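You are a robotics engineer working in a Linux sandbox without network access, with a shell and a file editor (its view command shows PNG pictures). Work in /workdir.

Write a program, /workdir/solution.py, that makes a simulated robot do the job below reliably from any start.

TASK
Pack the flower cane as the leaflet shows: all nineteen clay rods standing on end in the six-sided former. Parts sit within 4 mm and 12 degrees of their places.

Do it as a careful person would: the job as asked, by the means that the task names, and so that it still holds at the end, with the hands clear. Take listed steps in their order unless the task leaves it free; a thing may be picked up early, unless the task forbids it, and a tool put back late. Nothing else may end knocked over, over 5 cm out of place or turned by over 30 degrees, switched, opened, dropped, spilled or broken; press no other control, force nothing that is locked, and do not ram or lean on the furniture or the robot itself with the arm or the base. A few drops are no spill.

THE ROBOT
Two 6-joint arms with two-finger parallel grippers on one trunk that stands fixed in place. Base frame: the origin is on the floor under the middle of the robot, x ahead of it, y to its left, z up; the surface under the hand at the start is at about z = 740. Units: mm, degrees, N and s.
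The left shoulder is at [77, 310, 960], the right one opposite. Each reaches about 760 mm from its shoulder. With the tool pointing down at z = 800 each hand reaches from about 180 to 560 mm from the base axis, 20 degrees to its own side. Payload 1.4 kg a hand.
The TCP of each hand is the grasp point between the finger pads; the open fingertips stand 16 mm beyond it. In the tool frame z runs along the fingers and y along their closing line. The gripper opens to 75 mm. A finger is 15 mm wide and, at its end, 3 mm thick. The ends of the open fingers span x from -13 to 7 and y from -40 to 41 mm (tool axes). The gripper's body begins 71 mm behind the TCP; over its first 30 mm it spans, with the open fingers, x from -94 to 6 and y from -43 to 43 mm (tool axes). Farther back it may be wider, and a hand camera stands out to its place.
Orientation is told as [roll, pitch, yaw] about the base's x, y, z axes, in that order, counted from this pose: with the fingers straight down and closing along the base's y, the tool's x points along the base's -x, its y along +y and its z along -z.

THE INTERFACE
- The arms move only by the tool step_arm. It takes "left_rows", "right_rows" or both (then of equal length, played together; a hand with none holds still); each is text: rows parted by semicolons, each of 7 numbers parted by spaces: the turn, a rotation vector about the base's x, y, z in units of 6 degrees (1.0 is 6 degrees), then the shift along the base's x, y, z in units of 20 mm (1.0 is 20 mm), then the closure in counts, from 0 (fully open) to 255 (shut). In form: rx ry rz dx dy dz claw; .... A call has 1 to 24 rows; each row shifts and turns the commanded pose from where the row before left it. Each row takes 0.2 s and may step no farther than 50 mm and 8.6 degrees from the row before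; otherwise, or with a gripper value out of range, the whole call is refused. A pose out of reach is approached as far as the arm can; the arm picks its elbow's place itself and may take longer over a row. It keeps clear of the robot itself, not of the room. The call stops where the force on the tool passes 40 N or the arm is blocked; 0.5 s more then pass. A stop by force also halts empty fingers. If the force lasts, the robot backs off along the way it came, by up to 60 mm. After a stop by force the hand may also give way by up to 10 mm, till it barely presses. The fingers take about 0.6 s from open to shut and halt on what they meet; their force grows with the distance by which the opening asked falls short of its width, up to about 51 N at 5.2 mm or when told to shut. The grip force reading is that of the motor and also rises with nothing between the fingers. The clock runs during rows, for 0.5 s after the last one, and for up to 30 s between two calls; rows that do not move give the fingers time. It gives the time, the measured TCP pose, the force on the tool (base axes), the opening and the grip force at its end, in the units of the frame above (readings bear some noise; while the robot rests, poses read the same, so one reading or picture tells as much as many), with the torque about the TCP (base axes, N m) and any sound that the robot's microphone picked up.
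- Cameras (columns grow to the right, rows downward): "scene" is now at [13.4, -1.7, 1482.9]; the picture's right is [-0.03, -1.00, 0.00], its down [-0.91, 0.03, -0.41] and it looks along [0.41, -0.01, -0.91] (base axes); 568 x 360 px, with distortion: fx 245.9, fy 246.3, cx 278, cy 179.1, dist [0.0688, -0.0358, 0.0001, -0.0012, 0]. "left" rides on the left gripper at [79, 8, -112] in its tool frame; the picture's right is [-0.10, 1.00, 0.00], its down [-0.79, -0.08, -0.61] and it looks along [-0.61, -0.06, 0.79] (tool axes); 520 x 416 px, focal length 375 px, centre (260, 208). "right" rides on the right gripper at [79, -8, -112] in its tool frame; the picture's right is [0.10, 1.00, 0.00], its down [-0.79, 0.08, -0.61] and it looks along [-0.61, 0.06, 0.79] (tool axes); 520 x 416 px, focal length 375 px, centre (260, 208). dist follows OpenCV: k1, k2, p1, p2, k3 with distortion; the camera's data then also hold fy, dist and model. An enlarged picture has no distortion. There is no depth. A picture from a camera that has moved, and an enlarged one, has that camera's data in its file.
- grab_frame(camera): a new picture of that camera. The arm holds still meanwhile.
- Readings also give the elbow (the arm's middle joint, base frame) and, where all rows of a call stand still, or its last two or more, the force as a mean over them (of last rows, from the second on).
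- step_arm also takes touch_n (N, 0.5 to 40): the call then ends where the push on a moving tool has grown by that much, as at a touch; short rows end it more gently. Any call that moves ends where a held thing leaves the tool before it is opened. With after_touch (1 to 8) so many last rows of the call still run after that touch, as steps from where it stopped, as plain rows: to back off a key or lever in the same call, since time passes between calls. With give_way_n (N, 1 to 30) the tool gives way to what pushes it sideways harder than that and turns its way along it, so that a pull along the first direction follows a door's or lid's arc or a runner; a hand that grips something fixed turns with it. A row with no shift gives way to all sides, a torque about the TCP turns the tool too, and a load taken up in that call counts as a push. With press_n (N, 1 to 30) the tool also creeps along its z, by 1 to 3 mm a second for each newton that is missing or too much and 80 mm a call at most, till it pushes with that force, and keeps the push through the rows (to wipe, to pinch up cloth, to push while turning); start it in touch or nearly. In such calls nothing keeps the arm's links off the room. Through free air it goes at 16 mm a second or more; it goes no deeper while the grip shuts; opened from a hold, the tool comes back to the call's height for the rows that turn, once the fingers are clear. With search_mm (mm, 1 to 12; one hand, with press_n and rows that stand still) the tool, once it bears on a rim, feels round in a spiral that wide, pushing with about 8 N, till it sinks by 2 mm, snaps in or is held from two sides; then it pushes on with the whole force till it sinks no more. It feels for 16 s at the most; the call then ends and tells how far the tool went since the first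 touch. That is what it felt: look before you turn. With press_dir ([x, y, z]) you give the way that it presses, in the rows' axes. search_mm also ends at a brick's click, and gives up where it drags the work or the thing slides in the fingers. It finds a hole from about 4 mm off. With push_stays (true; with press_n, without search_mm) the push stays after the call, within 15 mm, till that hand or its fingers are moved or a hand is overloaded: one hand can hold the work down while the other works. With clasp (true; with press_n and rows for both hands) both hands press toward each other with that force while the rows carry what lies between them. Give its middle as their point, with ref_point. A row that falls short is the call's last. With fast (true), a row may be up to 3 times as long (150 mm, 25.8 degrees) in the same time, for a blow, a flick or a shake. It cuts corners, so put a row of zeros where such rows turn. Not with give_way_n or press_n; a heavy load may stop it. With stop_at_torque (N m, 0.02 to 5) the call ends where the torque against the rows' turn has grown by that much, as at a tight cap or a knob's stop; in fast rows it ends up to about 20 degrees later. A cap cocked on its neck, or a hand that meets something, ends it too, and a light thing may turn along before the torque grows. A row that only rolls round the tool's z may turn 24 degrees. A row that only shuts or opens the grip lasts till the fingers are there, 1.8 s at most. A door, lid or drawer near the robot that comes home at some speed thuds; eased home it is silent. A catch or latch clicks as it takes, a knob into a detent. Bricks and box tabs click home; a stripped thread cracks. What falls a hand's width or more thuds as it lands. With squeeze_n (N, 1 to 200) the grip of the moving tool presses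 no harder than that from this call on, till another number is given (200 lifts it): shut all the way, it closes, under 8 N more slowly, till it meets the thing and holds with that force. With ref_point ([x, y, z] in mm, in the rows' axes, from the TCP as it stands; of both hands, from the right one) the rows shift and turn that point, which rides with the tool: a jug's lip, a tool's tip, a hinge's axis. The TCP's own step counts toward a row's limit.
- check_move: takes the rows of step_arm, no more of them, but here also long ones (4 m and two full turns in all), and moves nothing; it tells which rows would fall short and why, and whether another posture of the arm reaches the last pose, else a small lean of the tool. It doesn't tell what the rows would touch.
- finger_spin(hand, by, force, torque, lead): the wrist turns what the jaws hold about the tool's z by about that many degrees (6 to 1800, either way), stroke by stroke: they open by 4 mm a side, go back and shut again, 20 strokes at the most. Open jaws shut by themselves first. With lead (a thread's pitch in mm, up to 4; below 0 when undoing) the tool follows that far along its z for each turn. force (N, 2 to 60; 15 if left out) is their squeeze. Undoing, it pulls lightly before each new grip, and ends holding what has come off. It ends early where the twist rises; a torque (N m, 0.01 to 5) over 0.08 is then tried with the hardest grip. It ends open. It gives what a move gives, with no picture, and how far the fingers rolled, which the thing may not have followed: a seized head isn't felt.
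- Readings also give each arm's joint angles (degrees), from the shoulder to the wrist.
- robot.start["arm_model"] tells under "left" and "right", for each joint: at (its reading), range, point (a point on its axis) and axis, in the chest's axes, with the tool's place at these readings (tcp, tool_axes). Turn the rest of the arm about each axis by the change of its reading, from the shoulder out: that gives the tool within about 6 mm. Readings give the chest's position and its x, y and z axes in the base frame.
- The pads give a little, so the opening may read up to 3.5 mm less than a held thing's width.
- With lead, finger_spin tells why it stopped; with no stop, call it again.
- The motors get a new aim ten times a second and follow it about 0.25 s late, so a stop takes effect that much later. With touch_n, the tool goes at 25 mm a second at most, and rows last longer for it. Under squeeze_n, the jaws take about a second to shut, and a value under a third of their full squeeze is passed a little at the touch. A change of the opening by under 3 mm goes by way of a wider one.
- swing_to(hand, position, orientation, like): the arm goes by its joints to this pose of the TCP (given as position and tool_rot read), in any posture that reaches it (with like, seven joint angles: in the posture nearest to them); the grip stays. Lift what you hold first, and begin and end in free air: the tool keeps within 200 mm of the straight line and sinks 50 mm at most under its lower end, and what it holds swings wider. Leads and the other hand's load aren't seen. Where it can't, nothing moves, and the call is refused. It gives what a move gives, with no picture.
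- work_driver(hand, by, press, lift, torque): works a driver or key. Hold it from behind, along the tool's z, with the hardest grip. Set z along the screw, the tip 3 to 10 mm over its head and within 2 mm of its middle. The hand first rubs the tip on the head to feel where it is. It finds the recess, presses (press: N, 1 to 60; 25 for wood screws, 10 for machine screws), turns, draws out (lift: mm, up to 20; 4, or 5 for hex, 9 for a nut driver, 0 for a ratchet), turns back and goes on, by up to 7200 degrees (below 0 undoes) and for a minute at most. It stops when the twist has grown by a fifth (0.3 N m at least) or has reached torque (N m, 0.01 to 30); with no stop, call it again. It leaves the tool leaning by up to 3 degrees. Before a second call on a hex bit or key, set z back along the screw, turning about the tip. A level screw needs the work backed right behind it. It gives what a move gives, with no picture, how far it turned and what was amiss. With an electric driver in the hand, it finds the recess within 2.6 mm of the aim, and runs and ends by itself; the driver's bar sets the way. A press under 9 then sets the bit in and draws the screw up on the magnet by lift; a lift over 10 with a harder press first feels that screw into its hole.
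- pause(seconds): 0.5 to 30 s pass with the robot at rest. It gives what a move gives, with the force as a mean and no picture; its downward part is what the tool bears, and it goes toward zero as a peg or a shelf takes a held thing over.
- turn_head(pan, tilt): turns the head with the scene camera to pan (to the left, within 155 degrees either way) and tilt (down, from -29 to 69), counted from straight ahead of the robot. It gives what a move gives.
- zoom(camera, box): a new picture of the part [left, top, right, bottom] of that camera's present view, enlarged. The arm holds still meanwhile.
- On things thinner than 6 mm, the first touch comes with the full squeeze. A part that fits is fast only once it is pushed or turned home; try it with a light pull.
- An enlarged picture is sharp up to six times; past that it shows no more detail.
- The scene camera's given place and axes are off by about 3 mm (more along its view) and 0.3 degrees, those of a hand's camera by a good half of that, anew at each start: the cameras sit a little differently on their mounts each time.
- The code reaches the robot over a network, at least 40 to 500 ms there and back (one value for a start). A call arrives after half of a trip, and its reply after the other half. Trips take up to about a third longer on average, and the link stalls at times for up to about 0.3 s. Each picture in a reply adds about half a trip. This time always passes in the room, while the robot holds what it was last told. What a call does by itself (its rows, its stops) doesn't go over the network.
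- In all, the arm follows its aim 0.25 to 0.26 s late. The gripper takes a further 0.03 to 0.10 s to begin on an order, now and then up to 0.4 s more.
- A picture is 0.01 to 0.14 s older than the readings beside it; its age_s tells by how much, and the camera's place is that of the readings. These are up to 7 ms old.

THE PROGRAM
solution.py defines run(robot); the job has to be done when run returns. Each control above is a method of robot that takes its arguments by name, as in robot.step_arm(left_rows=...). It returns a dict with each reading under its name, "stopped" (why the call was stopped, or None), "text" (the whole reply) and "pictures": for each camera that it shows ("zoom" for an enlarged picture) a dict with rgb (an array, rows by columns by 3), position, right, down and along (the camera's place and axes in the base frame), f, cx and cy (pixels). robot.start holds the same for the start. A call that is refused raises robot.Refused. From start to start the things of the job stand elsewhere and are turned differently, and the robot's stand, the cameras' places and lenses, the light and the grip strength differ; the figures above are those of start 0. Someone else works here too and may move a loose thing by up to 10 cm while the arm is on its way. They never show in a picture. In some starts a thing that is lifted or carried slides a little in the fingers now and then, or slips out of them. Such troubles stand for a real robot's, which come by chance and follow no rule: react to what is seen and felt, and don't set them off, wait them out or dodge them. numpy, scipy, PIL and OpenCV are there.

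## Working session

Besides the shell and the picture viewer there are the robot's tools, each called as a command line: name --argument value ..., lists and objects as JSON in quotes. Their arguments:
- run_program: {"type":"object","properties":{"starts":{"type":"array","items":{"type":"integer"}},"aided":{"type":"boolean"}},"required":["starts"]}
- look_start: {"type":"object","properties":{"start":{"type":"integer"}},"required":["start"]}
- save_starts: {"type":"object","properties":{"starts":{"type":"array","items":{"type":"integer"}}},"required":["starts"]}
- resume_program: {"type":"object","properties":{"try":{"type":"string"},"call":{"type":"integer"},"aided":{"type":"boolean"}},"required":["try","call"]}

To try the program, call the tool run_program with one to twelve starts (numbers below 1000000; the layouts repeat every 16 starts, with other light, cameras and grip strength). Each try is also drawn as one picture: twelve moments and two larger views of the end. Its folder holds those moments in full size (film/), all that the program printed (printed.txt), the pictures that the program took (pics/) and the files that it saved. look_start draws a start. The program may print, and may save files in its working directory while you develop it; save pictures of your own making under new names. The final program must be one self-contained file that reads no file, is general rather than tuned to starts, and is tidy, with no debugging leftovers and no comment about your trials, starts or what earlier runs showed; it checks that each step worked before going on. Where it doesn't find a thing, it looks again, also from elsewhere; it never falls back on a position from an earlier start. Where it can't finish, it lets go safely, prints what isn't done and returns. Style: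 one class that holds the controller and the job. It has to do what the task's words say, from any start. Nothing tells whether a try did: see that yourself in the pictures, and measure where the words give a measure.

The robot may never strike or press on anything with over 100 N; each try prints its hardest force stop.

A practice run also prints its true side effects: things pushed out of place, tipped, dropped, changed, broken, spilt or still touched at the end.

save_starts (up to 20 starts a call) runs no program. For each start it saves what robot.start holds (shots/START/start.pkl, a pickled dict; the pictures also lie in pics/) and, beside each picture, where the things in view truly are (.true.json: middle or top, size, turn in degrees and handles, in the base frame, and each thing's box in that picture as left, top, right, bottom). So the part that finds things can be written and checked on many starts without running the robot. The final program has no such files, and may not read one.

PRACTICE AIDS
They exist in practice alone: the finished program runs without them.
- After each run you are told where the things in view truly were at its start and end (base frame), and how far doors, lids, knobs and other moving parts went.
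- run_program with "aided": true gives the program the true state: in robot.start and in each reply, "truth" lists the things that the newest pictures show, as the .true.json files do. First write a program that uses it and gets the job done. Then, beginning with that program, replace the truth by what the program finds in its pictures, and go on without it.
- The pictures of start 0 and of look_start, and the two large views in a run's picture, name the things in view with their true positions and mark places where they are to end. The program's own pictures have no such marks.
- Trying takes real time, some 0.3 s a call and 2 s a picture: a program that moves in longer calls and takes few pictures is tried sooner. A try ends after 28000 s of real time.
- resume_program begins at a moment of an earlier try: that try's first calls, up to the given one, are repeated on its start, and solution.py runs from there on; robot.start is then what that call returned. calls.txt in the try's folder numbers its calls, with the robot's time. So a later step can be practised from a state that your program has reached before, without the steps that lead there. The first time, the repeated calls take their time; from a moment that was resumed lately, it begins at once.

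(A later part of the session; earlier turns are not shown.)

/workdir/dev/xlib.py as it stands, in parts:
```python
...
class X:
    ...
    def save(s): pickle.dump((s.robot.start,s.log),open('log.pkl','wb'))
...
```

View /workdir/runs/032_start318/film.png

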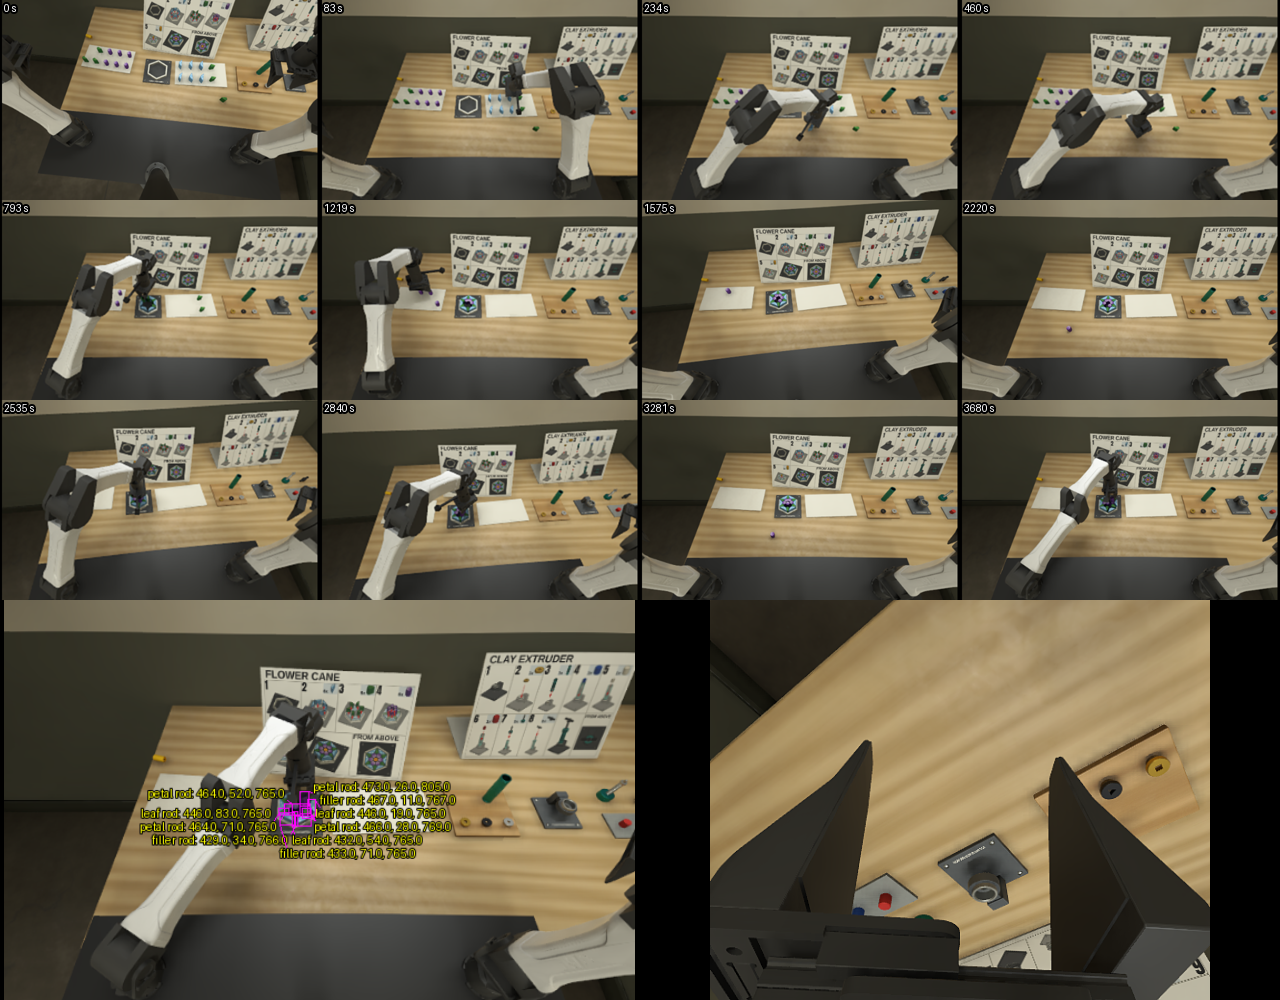

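```bash
cd /workdir; ls runs/032_start318/pics | grep -v json | tr '\n' ' '; echo; grep -n "turn_head" runs/032_start318/calls.txt; ls; ls tmp | head -100; cat build.py; cat src/z_dev.py
```

```text
000_left.png 000_right.png 000_scene.png 007_scene.png 008_zoom.png 009_zoom.png 010_zoom.png 011_zoom.png 012_zoom.png 013_zoom.png 016_left.png 017_left.png 019_left.png 022_left.png 026_left.png 032_right.png 033_right.png 035_right.png 038_right.png 042_right.png 045_right.png 060_zoom.png 064_right.png 066_right.png 069_right.png 073_right.png 077_zoom.png 080_right.png 088_zoom.png 092_right.png 094_right.png 096_right.png 1001_left.png 1002_zoom.png 1004_left.png 1006_left.png 1008_left.png 1009_zoom.png 100_right.png 1011_left.png 1013_left.png 1015_left.png 1017_left.png 1019_left.png 1021_left.png 1023_left.png 1025_left.png 1026_zoom.png 1029_left.png 1031_left.png 1032_zoom.png 1034_left.png 1035_zoom.png 1038_left.png 1039_zoom.png 1042_left.png 1043_zoom.png 1046_left.png 1047_zoom.png 104_right.png 1050_left.png 1053_left.png 1054_zoom.png 1057_left.png 1058_zoom.png 1061_left.png 1063_zoom.png 1065_left.png 1066_zoom.png 1074_scene.png 1075_zoom.png 1076_zoom.png 1077_zoom.png 1078_zoom.png 1079_zoom.png 1080_zoom.png 1083_zoom.png 1085_left.png 1086_zoom.png 1088_left.png 108_zoom.png 1093_right.png 1094_zoom.png 1096_right.png 1097_zoom.png 1099_right.png 1101_right.png 1102_zoom.png 1104_right.png 1108_scene.png 1109_zoom.png 1110_zoom.png 1111_zoom.png 1112_zoom.png 1113_zoom.png 1114_zoom.png 1117_zoom.png 1119_left.png 111_right.png 1120_zoom.png 1122_left.png 1123_zoom.png 1128_right.png 1129_zoom.png 1131_right.png 1132_zoom.png 1137_scene.png 1138_zoom.png 1139_zoom.png 1140_zoom.png 1141_zoom.png 1142_zoom.png 1143_zoom.png 1146_zoom.png 1148_left.png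 1149_zoom.png 1152_left.png 1156_left.png 1165_zoom.png 1170_scene.png 1171_zoom.png 1172_zoom.png 1173_zoom.png 1174_zoom.png 1175_zoom.png 1176_zoom.png 1179_zoom.png 1181_left.png 1182_zoom.png 1184_left.png 1185_zoom.png 1190_right.png 1192_right.png 1193_zoom.png 1195_right.png 1197_right.png 1198_zoom.png 1203_left.png 1204_zoom.png 1206_left.png 1207_zoom.png 1209_left.png 120_zoom.png 1217_zoom.png 1220_left.png 1221_zoom.png 1224_left.png 1227_left.png 1229_left.png 1231_left.png 1232_zoom.png 1234_left.png 1236_left.png 1238_left.png 1239_zoom.png 1241_left.png 1242_zoom.png 1244_left.png 1246_left.png 1248_left.png 124_right.png 1250_left.png 1251_zoom.png 1253_left.png 1255_left.png 1257_left.png 1258_zoom.png 1260_left.png 1262_left.png 1264_left.png 1266_left.png 1267_zoom.png 1269_left.png 1270_zoom.png 1272_left.png 1273_zoom.png 1275_left.png 1277_left.png 1279_left.png 1281_left.png 1282_zoom.png 1284_left.png 1285_zoom.png 1287_left.png 1291_left.png 1295_left.png 1297_left.png 1299_left.png 1302_left.png 1304_left.png 1306_left.png 1308_left.png 1310_left.png 1312_left.png 1314_left.png 1317_left.png 1318_zoom.png 1321_zoom.png 1323_left.png 1331_scene.png 1332_zoom.png 1333_zoom.png 1334_zoom.png 1335_zoom.png 1336_zoom.png 1337_zoom.png 1340_zoom.png 1342_left.png 1343_zoom.png 1345_left.png 1346_zoom.png 1351_right.png 1352_zoom.png 1354_right.png 1355_zoom.png 1357_right.png 1358_zoom.png 1360_right.png 1361_zoom.png 1366_left.png 1367_zoom.png 1369_left.png 136_left.png 1370_zoom.png 1372_left.png 1379_zoom.png 1382_left.png 1384_left.png 1386_left.png 1388_left.png 1390_left.png 1392_left.png 1394_left.png 1396_left.png 1398_left.png 1401_left.png 1403_left.png 1405_left.png 1407_left.png 1409_left.png 1411_left.png 1413_left.png 1415_left.png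 1419_left.png 1421_left.png 1423_left.png 1425_left.png 1427_left.png 1429_left.png 1431_left.png 1433_left.png 1435_left.png 1437_left.png 1439_left.png 1441_left.png 1443_left.png 1445_left.png 1447_left.png 1449_left.png 144_zoom.png 1451_left.png 1453_left.png 1455_left.png 1457_left.png 1460_zoom.png 1462_left.png 1470_scene.png 1471_zoom.png 1472_zoom.png 1473_zoom.png 1474_zoom.png 1475_zoom.png 1476_zoom.png 1479_zoom.png 1481_left.png 1482_zoom.png 1484_left.png 1489_right.png 148_left.png 1491_right.png 1492_zoom.png 1494_right.png 1495_zoom.png 1497_right.png 1498_zoom.png 1503_left.png 1504_zoom.png 1506_left.png 1507_zoom.png 150_left.png 1512_right.png 1523_zoom.png 1526_right.png 152_left.png 1533_right.png 1540_zoom.png 1543_right.png 1546_right.png 1547_zoom.png 1549_right.png 1551_right.png 1552_zoom.png 1554_right.png 1556_right.png 1557_zoom.png 1559_right.png 155_left.png 1560_zoom.png 1562_right.png 1564_right.png 1566_right.png 1567_zoom.png 1569_right.png 1571_right.png 1572_zoom.png 1574_right.png 1576_right.png 1578_right.png 1580_right.png 1582_right.png 1584_right.png 1585_zoom.png 1587_right.png 1588_zoom.png 158_left.png 1590_right.png 1591_zoom.png 1593_right.png 1594_zoom.png 1596_right.png 1598_right.png 1600_right.png 1601_zoom.png 1603_right.png 1604_zoom.png 1606_right.png 1607_zoom.png 1609_right.png 1613_right.png 1614_zoom.png 1616_right.png 1617_zoom.png 1619_right.png 1622_right.png 1623_zoom.png 1625_right.png 1626_zoom.png 1628_right.png 162_zoom.png 1632_right.png 1633_zoom.png 1635_right.png 1636_zoom.png 1638_right.png 1641_zoom.png 1643_right.png 1654_scene.png 1655_zoom.png 1656_zoom.png 1657_zoom.png 1658_zoom.png 1659_zoom.png 1660_zoom.png 1663_zoom.png 1665_left.png 1666_zoom.png 1668_left.png 1669_zoom.png 1674_right.png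 1675_zoom.png 1677_right.png 1678_zoom.png 1680_right.png 1681_zoom.png 1683_right.png 1684_zoom.png 1689_left.png 168_right.png 1690_zoom.png 1692_left.png 1693_zoom.png 1695_left.png 1702_zoom.png 1705_left.png 1709_left.png 1711_left.png 1713_left.png 1714_zoom.png 1716_left.png 1718_left.png 1720_left.png 1722_left.png 1723_zoom.png 1727_left.png 1729_left.png 1731_left.png 1733_left.png 1734_zoom.png 1736_left.png 1738_left.png 1740_left.png 1743_left.png 1745_left.png 1747_left.png 1748_zoom.png 1751_left.png 1758_left.png 1765_zoom.png 1768_left.png 1769_zoom.png 1773_left.png 1775_left.png 1777_left.png 1778_zoom.png 177_zoom.png 1780_left.png 1781_zoom.png 1784_left.png 1786_left.png 1788_left.png 1790_left.png 1792_left.png 1794_left.png 1795_zoom.png 1797_left.png 1799_left.png 1801_left.png 1803_left.png 1805_left.png 1807_left.png 1809_left.png 180_right.png 1810_zoom.png 1812_left.png 1814_left.png 1816_left.png 1817_zoom.png 1820_left.png 1827_left.png 1834_zoom.png 1837_left.png 1838_zoom.png 1840_left.png 1842_left.png 1843_zoom.png 1845_left.png 1847_left.png 1849_left.png 1851_left.png 1852_zoom.png 1855_left.png 1857_left.png 1859_left.png 185_right.png 1861_left.png 1862_zoom.png 1864_left.png 1866_left.png 1868_left.png 1870_left.png 1872_left.png 1874_left.png 1875_zoom.png 1877_left.png 1879_left.png 187_right.png 1881_left.png 1883_left.png 1884_zoom.png 190_right.png 195_zoom.png 201_left.png 208_zoom.png 213_left.png 216_left.png 218_left.png 221_left.png 226_zoom.png 231_right.png 240_zoom.png 242_right.png 254_left.png 263_zoom.png 268_left.png 270_left.png 272_left.png 274_left.png 277_left.png 281_zoom.png 284_left.png 293_zoom.png 298_left.png 300_left.png 302_left.png 305_left.png 309_zoom.png 314_left.png 316_left.png 323_zoom.png 326_left.png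 334_zoom.png 338_left.png 340_left.png 343_left.png 345_left.png 349_left.png 353_zoom.png 356_left.png 365_zoom.png 370_left.png 371_zoom.png 373_left.png 375_left.png 377_left.png 380_left.png 382_left.png 386_zoom.png 391_right.png 398_zoom.png 400_right.png 410_left.png 417_zoom.png 420_left.png 422_left.png 425_left.png 428_left.png 430_left.png 432_left.png 436_zoom.png 440_right.png 448_zoom.png 450_right.png 460_left.png 471_zoom.png 475_left.png 478_left.png 480_left.png 483_left.png 484_zoom.png 486_left.png 491_zoom.png 496_right.png 503_zoom.png 505_right.png 516_left.png 524_zoom.png 528_left.png 531_left.png 533_left.png 535_left.png 539_left.png 543_zoom.png 545_left.png 553_zoom.png 556_left.png 558_left.png 560_left.png 562_left.png 566_left.png 570_zoom.png 572_left.png 579_zoom.png 582_left.png 584_left.png 586_left.png 589_left.png 590_zoom.png 593_left.png 597_zoom.png 601_left.png 608_zoom.png 612_left.png 614_left.png 616_left.png 619_left.png 623_zoom.png 626_left.png 634_zoom.png 638_left.png 640_left.png 642_left.png 645_left.png 649_zoom.png 651_left.png 658_zoom.png 662_left.png 664_left.png 666_left.png 669_left.png 673_zoom.png 676_left.png 679_left.png 686_zoom.png 688_zoom.png 690_zoom.png 693_left.png 696_left.png 703_zoom.png 705_zoom.png 707_zoom.png 710_left.png 712_left.png 717_zoom.png 719_zoom.png 721_zoom.png 724_left.png 726_left.png 734_zoom.png 736_zoom.png 738_zoom.png 742_scene.png 743_zoom.png 744_zoom.png 745_zoom.png 746_zoom.png 747_zoom.png 748_zoom.png 751_zoom.png 753_left.png 754_zoom.png 757_left.png 758_zoom.png 763_right.png 764_zoom.png 767_right.png 773_left.png 778_scene.png 779_zoom.png 780_zoom.png 781_zoom.png 782_zoom.png 783_zoom.png 784_zoom.png 787_zoom.png 789_left.png 790_zoom.png 792_left.png 793_zoom.png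 798_right.png 800_right.png 801_zoom.png 803_right.png 805_right.png 806_zoom.png 812_left.png 813_zoom.png 815_left.png 816_zoom.png 818_left.png 828_zoom.png 831_left.png 833_left.png 835_left.png 836_zoom.png 838_left.png 840_left.png 842_left.png 844_left.png 846_left.png 848_left.png 850_left.png 852_left.png 854_left.png 856_left.png 859_left.png 861_left.png 864_left.png 866_left.png 868_left.png 870_left.png 872_left.png 874_left.png 876_left.png 878_left.png 880_left.png 882_left.png 884_left.png 885_zoom.png 889_left.png 891_left.png 893_left.png 896_left.png 898_left.png 900_left.png 902_left.png 905_zoom.png 907_left.png 917_scene.png 918_zoom.png 919_zoom.png 920_zoom.png 921_zoom.png 922_zoom.png 923_zoom.png 926_zoom.png 928_left.png 929_zoom.png 931_left.png 932_zoom.png 937_right.png 938_zoom.png 940_right.png 941_zoom.png 943_right.png 944_zoom.png 946_right.png 951_left.png 952_zoom.png 954_left.png 955_zoom.png 959_left.png 966_zoom.png 969_left.png 971_left.png 972_zoom.png 974_left.png 975_zoom.png 977_left.png 979_left.png 981_left.png 982_zoom.png 984_left.png 985_zoom.png 989_left.png 990_zoom.png 992_left.png 994_left.png 996_left.png 998_left.png 999_zoom.png 
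5:5 9.8 s turn_head
681:681 1481.1 s turn_head
716:716 1574.8 s turn_head
852:852 1849.6 s turn_head
1007:1007 2140.0 s turn_head
1041:1041 2219.6 s turn_head
1070:1070 2311.1 s turn_head
1103:1103 2407.0 s turn_head
1262:1262 2697.8 s turn_head
1400:1400 2954.4 s turn_head
1582:1582 3280.9 s turn_head
build.py
dev
pics
runs
shots
solution.py
src
src_015
src_020
src_022
src_023
src_024
src_027
src_028
src_mid
start0
tmp
B.pkl
a.png
b.png
before.py
cards_new.pkl
cards_old.pkl
col.py
e1.py
e2.py
e3.py
e4.py
e5.py
e6.py
e7.py
e8.py
e9.py
ed.py
fin.py
final.py
fing.pkl
fitfing.py
fitformer.py
fitrods.py
fitshape.py
fitshape2.py
geo.py
hyst.pkl
k1.py
k2.py
k3.py
k4.py
k5.py
kin0.py
lint.py
m.png
m0.png
m1.png
m2.py
mo.py
mont.py
o0.txt
o1.txt
o2.txt
ortho.py
p1.txt
p2.txt
pale.pkl
plot.py
probe_tail.py
px.pkl
s_centre.png
s_filler.png
s_leaf.png
s_petal.png
shape_centre.pkl
shape_filler.pkl
shape_leaf.pkl
shape_petal.pkl
sol.py
solution_020.py
solution_final_030.py
surv.txt
t.py
t2.py
t_a.py
t_acc.py
t_aim.py
t_bend.py
t_cards.py
t_cls.py
t_cog.py
t_col.py
t_col2.py
t_col3.py
t_cov.py
t_dbg.py
t_dbg2.py
t_drift.py
t_drop.py
t_e8.py
t_hyst.py
t_insp.py
t_lag.py
t_lag2.py
t_lie.py
t_ly.py
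t_mv.py
t_pack.py
t_pale.py
t_pale2.py
t_pale3.py
t_plan.py
t_plan_b.py
t_play.py
t_probe.py
t_probe2.py
t_probe3.py
t_raw.py
t_rel.py
t_rel2.py
import sys,re,os
src=''.join(open('src/%s.py'%n).read() for n in('a_geo','b_vis','c_kin','d_job'))
if sys.argv[1]=='final':
    out=''.join(l for l in src.splitlines(True) if not l.rstrip().endswith('#D'))
else:
    out=src+open('src/z_dev.py').read()+'\nLIMIT=%s\nINJECT=%s\nSALT=%s\n'%(sys.argv[1],os.environ.get('INJECT',0),os.environ.get('SALT',0))
open(sys.argv[2] if len(sys.argv)>2 else 'solution.py','w').write(out);compile(out,'s','exec')


import pickle, time, traceback, os
np.set_printoptions(precision=2, suppress=True, linewidth=220)


class Recorder:
    def __init__(s, robot):
        s._r = robot; s.start = robot.start; s.Refused = robot.Refused; s.calls = []
    def __getattr__(s, name):
        def call(**k):
            r = getattr(s._r, name)(**k)
            s.calls.append((name, k, {a: ({c: {x: y for x, y in p.items() if x != 'rgb'} for c, p in b.items()} if a == 'pictures' else b) for a, b in r.items()}))
            return r
        return call


class Dev(CanePacker):
    moves = []; time = 0; drawn = 0; mended = 0
    def log(s, *a):
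        print('%d %.0f' % (len(s.robot.calls), s.time), *[round(float(x), 2) if isinstance(x, float) else x for x in a], flush=True, file=LOG)
        if str(a[0]).startswith(('final', 'MEND', 'INJ')): print(len(s.robot.calls), *a[:6], flush=True)
    def draw(s, view, thing, T, others=()):
        Tc = invert(view.pose) @ T
        m = visible_marks(view, thing, Tc, [p @ view.pose for p in others])
        im = np.uint8(255 * (view.image / 255) ** .8)
        if len(m):
            sp, ac = projected(view, m, Tc); o, t = find_edges(view, m, sp, ac, 2)
            for p, a, b in zip(sp, o, t): cv2.circle(im, np.int32(p + .5), 1, (0, 255, 0) if abs(a) < .9 and b > 0 else (255, 0, 0), -1)
        os.makedirs('dbg', exist_ok=True); s.drawn += 1
        cv2.imwrite('dbg_%04d_%d.jpg' % (len(s.robot.calls), s.drawn), im[..., ::-1])
    def open_slots(s):
        if sum(x.rod is not None for x in s.slots) >= LIMIT: return []
        return super().open_slots()
    def cross(s, arm, goal, gap=None):
        s.inject = arm.held is not None and RNG.random() < INJECT
        return super().cross(arm, goal, gap)
    def move(s, arm, waypoints, **k):
        if getattr(s, 'inject', False):
            s.inject = False
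            path = s.route(arm, waypoints, 20); n = int(len(path) * RNG.uniform(.03, .6)) or 1
            super().move(arm, path[:n][::-1][::4][::-1], **k)
            s.log('INJECT drop', arm.held.kind, (hand_pose(arm) @ arm.held.pose)[:3, 3])
            s.jaws(arm, arm.gap + 12); s.jaws(arm, 0)
            raise RuntimeError('injected slip')
        return super().move(arm, waypoints, **k)
    def snapshot(s):
        s.snaps.append((len(s.robot.calls), pickle.dumps({k: v for k, v in s.__dict__.items() if k not in ('robot', 'snaps')})))
    def look(s, *a, **k):
        s.snapshot(); return super().look(*a, **k)


def run(robot):
    global RNG, LOG
    LOG = open('log.txt', 'w')
    t0 = time.time(); rec = Recorder(robot)
    if not all(c in robot.start.get('pictures', {}) for c in ('scene', 'left', 'right')):
        pics = {}
        for c in ('scene', 'left', 'right'):
            r = robot.grab_frame(camera=c); pics[c] = r['pictures'][c]
        rec.start = dict(robot.start); rec.start.update({k: v for k, v in r.items() if k != 'pictures'}); rec.start['pictures'] = pics
        print(sorted(rec.start))
    RNG = np.random.default_rng(int(rec.start['pictures']['scene']['rgb'].sum()) + SALT)
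    job = Dev(rec); job.snaps = []
    try:
        job.run()
    except BaseException:
        traceback.print_exc(file=__import__('sys').stdout)
    pickle.dump((rec.start, rec.calls, job.moves, job.snaps), open('log.pkl', 'wb'))
    print('wall %.0f cpu %.0f' % (time.time() - t0, time.process_time()))
```

```bash
cd /workdir; cat > tmp/mm.py <<'E'
import sys,glob,os
from PIL import Image, ImageDraw
d=sys.argv[1]; lo,hi=int(sys.argv[2]),int(sys.argv[3]); cols=int(sys.argv[4]) if len(sys.argv)>4 else 4
pat=sys.argv[5] if len(sys.argv)>5 else ''
fs=sorted([f for f in glob.glob('runs/%s/pics/*.png'%d) if lo<=int(os.path.basename(f).split('_')[0])<=hi and pat in f],key=lambda f:int(os.path.basename(f).split('_')[0]))
W=1600//cols;H=int(W*.8)
im=Image.new('RGB',(W*cols,H*((len(fs)+cols-1)//cols)))
for i,f in enumerate(fs):
    p=Image.open(f).convert('RGB'); p.thumbnail((W,H))
    ImageDraw.Draw(p).text((5,5),os.path.basename(f),fill=(255,0,0))
    im.paste(p,((i%cols)*W,(i//cols)*H))
im.save('tmp/a.png'); print(len(fs))
E
python tmp/mm.py 032_start318 640 741 5
```

```text
31
```

View /workdir/tmp/a.png

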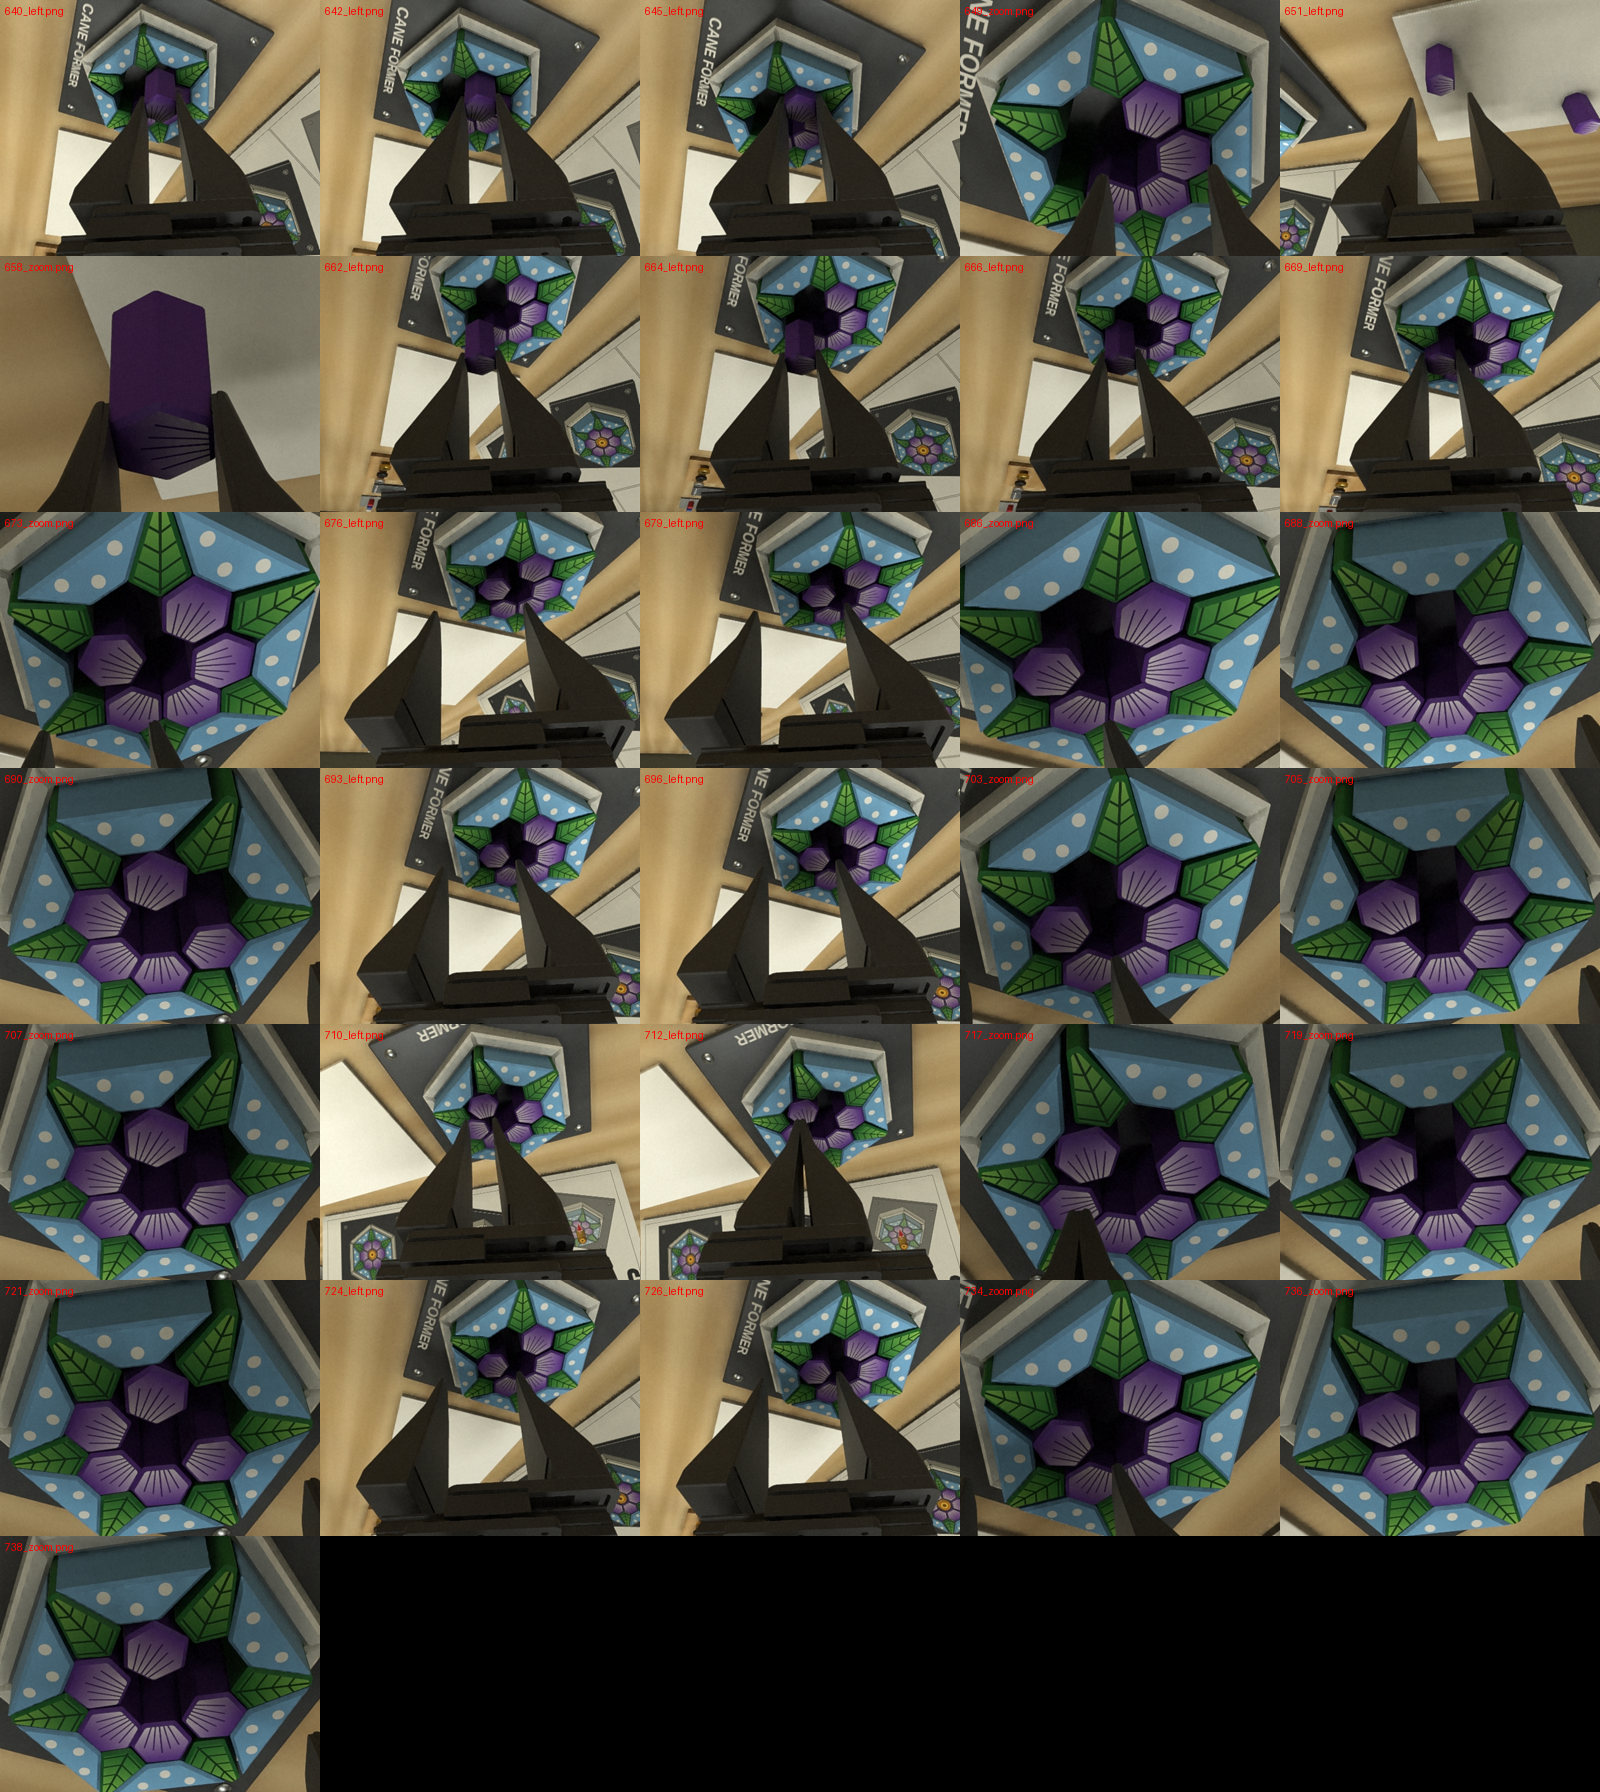

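```bash
cd /workdir; python - <<'E'
from PIL import Image, ImageDraw
import numpy as np
d='runs/032_start318/pics/'
items=[('651_left',(140,30,290,170)),('658_zoom',None),('662_left',(180,60,380,220)),('664_left',(180,60,380,220)),('666_left',(180,50,380,210)),('669_left',(180,50,380,210)),('673_zoom',None),('688_zoom',None),('690_zoom',None)]
W,H=533,426
im=Image.new('RGB',(W*3,H*3))
for i,(n,b) in enumerate(items):
    p=Image.open(d+n+'.png').convert('RGB')
    if b: p=p.crop(b)
    p=p.resize((W,H),Image.BICUBIC)
    p=Image.fromarray(np.uint8(255*np.clip(np.array(p)/200,0,1)**.6))
    ImageDraw.Draw(p).text((5,5),n,fill=(255,0,0))
    im.paste(p,((i%3)*W,(i//3)*H))
im.save('tmp/a.png')
E
ls dev; sed -n 1,330p src/b_vis.py | head -0; grep -n "^def \|^[A-Z_]* = " src/a_geo.py src/b_vis.py src/c_kin.py | cut -c1-150
```

```text
e1.py
e2.py
e3.py
e4.py
e5.py
e6.py
e7.py
e8.py
kin.py
v1.py
vis0.py
x1.py
x2.py
x3.py
x4.py
xlib.py
src/a_geo.py:21:UP = np.array([0., 0., 1.])
src/a_geo.py:24:def pose(rotation=None, position=(0., 0., 0.)):
src/a_geo.py:31:def shift(x=0., y=0., z=0.):
src/a_geo.py:35:def spin(axis, degrees):
src/a_geo.py:46:def turned(vector):
src/a_geo.py:50:def turn_of(R):
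src/a_geo.py:54:def invert(T):
src/a_geo.py:59:def carry(T, points):
src/a_geo.py:63:def difference(A, B):
src/a_geo.py:69:def nudged(T, step):
src/a_geo.py:73:def heading(T):
src/a_geo.py:77:def unit(v):
src/a_geo.py:81:def apart(A, B):
src/a_geo.py:89:KINDS = ("filler", "leaf", "petal", "centre")
src/a_geo.py:90:NO_CLAY = len(KINDS)
src/a_geo.py:97:def normals(polygon):
src/a_geo.py:102:def inset(polygon, by):
src/a_geo.py:108:def bevelled(polygon, by=.53):
src/a_geo.py:113:def mirrored(half):
src/a_geo.py:119:def regular(radius, count):
src/a_geo.py:123:def dotted(polygon, step):
src/a_geo.py:129:def at_height(polygon, z):
src/a_geo.py:133:def prism(polygon, low, high):
src/a_geo.py:137:def box(low, high):
src/a_geo.py:141:def faces(corners):
src/a_geo.py:146:def edge_marks(a, b, face1, face2, side, sort, step, trim=0.):
src/a_geo.py:155:def shape(marks, solids, clay=NO_CLAY, **more):
src/a_geo.py:161:def former_shape():
src/a_geo.py:182:def rod_shape(kind, section, grips, rests, lines=(), rings=()):
src/a_geo.py:217:FORMER = former_shape()
src/a_geo.py:218:RODS = {
src/a_geo.py:237:END_OVER_END = pose(spin(0, 180))
src/a_geo.py:240:def joined(parts):
src/a_geo.py:253:def resting(kind, side, yaw=0., x=0., y=0., ground=0.):
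src/a_geo.py:259:def stands(T):
src/a_geo.py:263:def right_way_up(T):
src/a_geo.py:267:def tilt_of(T):
src/a_geo.py:271:def heights(kind, T):
src/a_geo.py:278:PAD = np.array([(5.5, 0), (-5.5, 0), (-16.7, -13.4), (-23.3, -26), (7.4, -26)])
src/a_geo.py:279:FINGER = [np.array([(x, y, z) for x, z in PAD for y in (0, 3.2 - .18 * z)]),
src/a_geo.py:282:BODY = [box((-95, -45, -116), (8, 45, -84)), box((-95, -52, -220), (25, 52, -116))]
src/a_geo.py:283:CAMERA = box((-24, -24, -30), (24, 24, 2))
src/a_geo.py:286:def finger_corners(gap):
src/a_geo.py:290:def fingers_shape(gap):
src/a_geo.py:301:def slot_poses():
src/a_geo.py:308:def room_around(kind, T, others, offsets):
src/b_vis.py:5:def tints(colours):
src/b_vis.py:11:def is_white(colours):
src/b_vis.py:16:def is_wood(colours):
src/b_vis.py:21:def colour_gains(view):
src/b_vis.py:33:def clay_maps(image):
src/b_vis.py:43:def make_view(picture, gains):
src/b_vis.py:54:def pixels(view, points):
src/b_vis.py:65:def shows(view, points):
src/b_vis.py:70:def ray(view, pixel):
src/b_vis.py:78:def on_level(view, pixel, z):
src/b_vis.py:83:def within(view, spots, margin=0):
src/b_vis.py:87:def sample(image, spots, border=cv2.BORDER_REPLICATE):
src/b_vis.py:92:def paint(canvas, spots, value=1):
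src/b_vis.py:97:def block(view, corners):
src/b_vis.py:103:def hidden(planes, eye, points, margin):
src/b_vis.py:112:def visible_marks(view, thing, T, others=()):
src/b_vis.py:128:def projected(view, marks, T):
src/b_vis.py:137:def profiles(image, spots, across, radius):
src/b_vis.py:143:def find_edges(view, marks, spots, across, radius):
src/b_vis.py:164:def firmness(mm, degrees):
src/b_vis.py:169:def both(R):
src/b_vis.py:173:def track(view, thing, T, prior, radii, others=(), anchor=None):
src/b_vis.py:204:def slid_to(view, T, pixel):
src/b_vis.py:210:def spot_former(view):
src/b_vis.py:227:def match_edges(view, thing, guesses, reach, others=()):
src/b_vis.py:245:def lock_on(view, thing, T, reach):
src/b_vis.py:253:def grounded(view, kind, T, ground):
src/b_vis.py:258:def clay_patch(view, kind):
src/b_vis.py:263:def match_outlines(view, evidence, kind, guesses, reach):
src/b_vis.py:292:def pale_inward(view, kind, T, expected):
src/b_vis.py:307:def rest_poses(kind, x, y, ground, lying=True):
src/b_vis.py:317:def fit_resting(view, kind, guesses, reach, others):
src/b_vis.py:334:def fit_askew(view, evidence, kind, places, reach, others):
src/b_vis.py:347:def overlap(kind, T, solids):
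src/b_vis.py:353:def fit_packed(view, kind, T, place, others):
src/b_vis.py:370:def convincing(fit):
src/b_vis.py:374:def ground_under(view, x, y):
src/b_vis.py:380:def blobs_of(evidence, least):
src/b_vis.py:387:def spot_rods(view, kind, ignore):
src/b_vis.py:418:def spot_leaflets(view):
src/b_vis.py:438:def card_points(card):
src/b_vis.py:444:def spot_barrels(view, former):
src/b_vis.py:460:def level_spots(view, former):
src/c_kin.py:5:FINGERS_DOWN = np.diag([-1., 1., -1.])
src/c_kin.py:8:JOINT_LIMITS = np.array([[-140, -88, -88, -178, -88, -118], [140, 118, 85, -2, 88, 118]])
src/c_kin.py:11:OUTLIERS = np.array([(0, 0, 0, 205, 850), (79, 0, -126, 190, 840), (-95, 40, -86, 178, 880), (-95, -40, -86, 178, 880),
src/c_kin.py:16:USUAL_LAG = np.array([[.54, 1.27, .76, .62, .74, .6], [-.56, -1.68, -1., -.67, -.8, -.61]])
src/c_kin.py:17:LEAST_STEP = np.array([.3, .8, .9, 1., .7, .7])
src/c_kin.py:18:GEAR_PLAY = np.array([.2, 1.3, .5, .5, .42, .42])
src/c_kin.py:19:IN_PLANE = np.array([0, 1, 1, 1, 0, 0])
src/c_kin.py:25:USUAL_ERRORS = np.r_[np.zeros(10), .178, .08, .02, .01, .088, .062, np.zeros(15)]
src/c_kin.py:26:ERROR_SPREAD = np.r_[1.2, 1.2, 1.5, 2, 2, 2.5, 1, 1, 3, 3, .03, .03, .03, .03, .03, .03, 9, 9, 3,
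src/c_kin.py:30:def forward(arm, joints):
src/c_kin.py:46:def inverse(arm, T):
src/c_kin.py:62:def sagging(arm, joints, errors):
src/c_kin.py:68:def mounting(errors):
src/c_kin.py:72:def displacement(errors):
src/c_kin.py:78:def link_angles(arm, errors=None):
src/c_kin.py:84:def loading(arm, links):
src/c_kin.py:89:def hand_pose(arm, links=None, errors=None):
src/c_kin.py:96:def tool_pose(arm, H):
src/c_kin.py:101:def links_for(arm, H):
src/c_kin.py:106:def strain(arm, H):
src/c_kin.py:117:def sensitivity(arm, T):
src/c_kin.py:123:def doubt(arm, T):
src/c_kin.py:129:def hand_solids(arm, gap):
src/c_kin.py:135:def clearance(solids, poses, points, ground):
src/c_kin.py:148:def level_pose(yaw, tilt, position):
src/c_kin.py:153:def lean_cost(H):
src/c_kin.py:159:def grips_on(rod):
src/c_kin.py:196:def grip_depths(grips):
```

View /workdir/tmp/a.png

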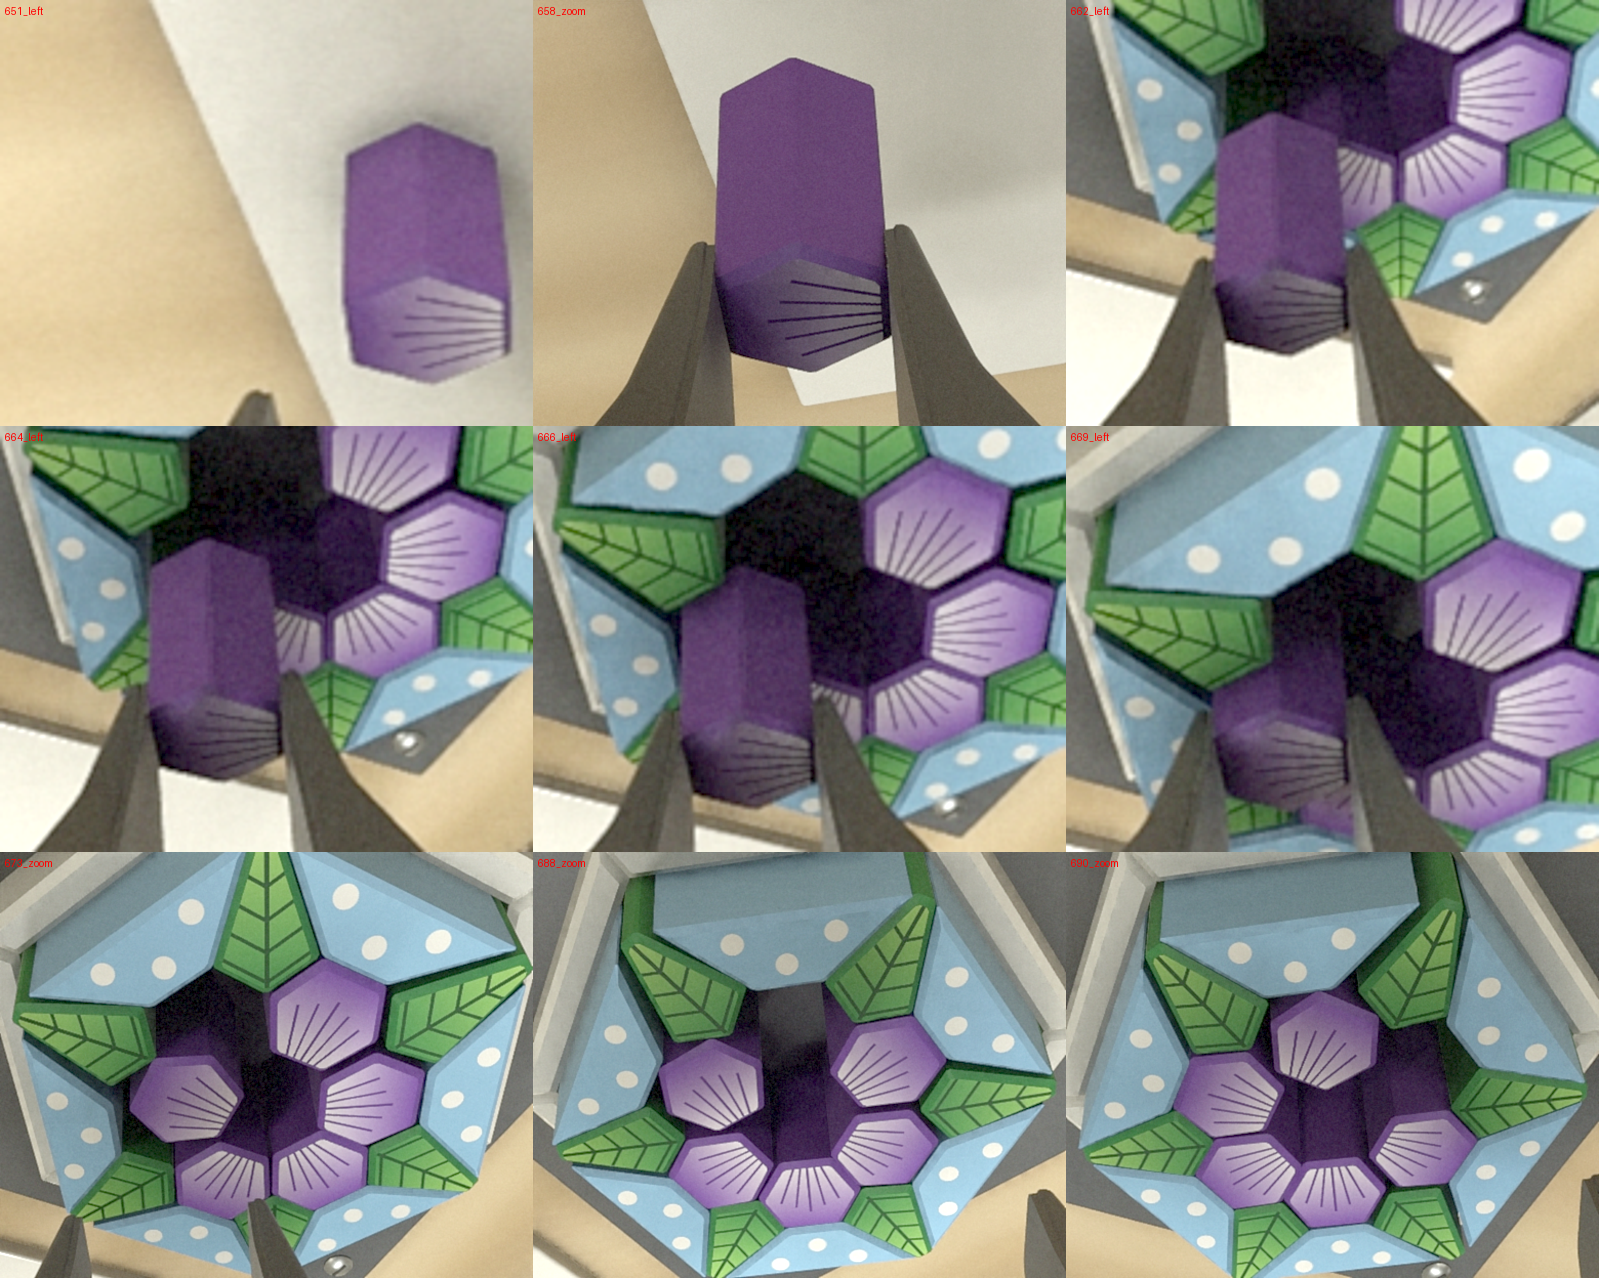

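```bash
cd /workdir; python tmp/mm.py 032_start318 1820 1900 6; cp tmp/a.png tmp/b.png; python tmp/mm.py 032_start318 750 915 8; tail -22 runs/032_start318/calls.txt
```

```text
30
70
1792 3651.9 s step_arm
1793 3652.0 s grab_frame
1794 3655.0 s step_arm
1795 3655.1 s grab_frame
1796 3658.3 s step_arm
1797 3658.3 s grab_frame
1798 3661.0 s step_arm
1799 3661.1 s grab_frame
1800 3664.5 s step_arm
1801 3664.6 s grab_frame
1802 3664.7 s zoom
1803 3667.6 s step_arm
1804 3667.6 s grab_frame
1805 3670.7 s step_arm
1806 3670.7 s grab_frame
1807 3674.0 s step_arm
1808 3674.0 s grab_frame
1809 3676.6 s step_arm
1810 3676.7 s grab_frame
1811 3676.8 s zoom
1812 3679.5 s step_arm
1813 3680.3 s swing_to
```

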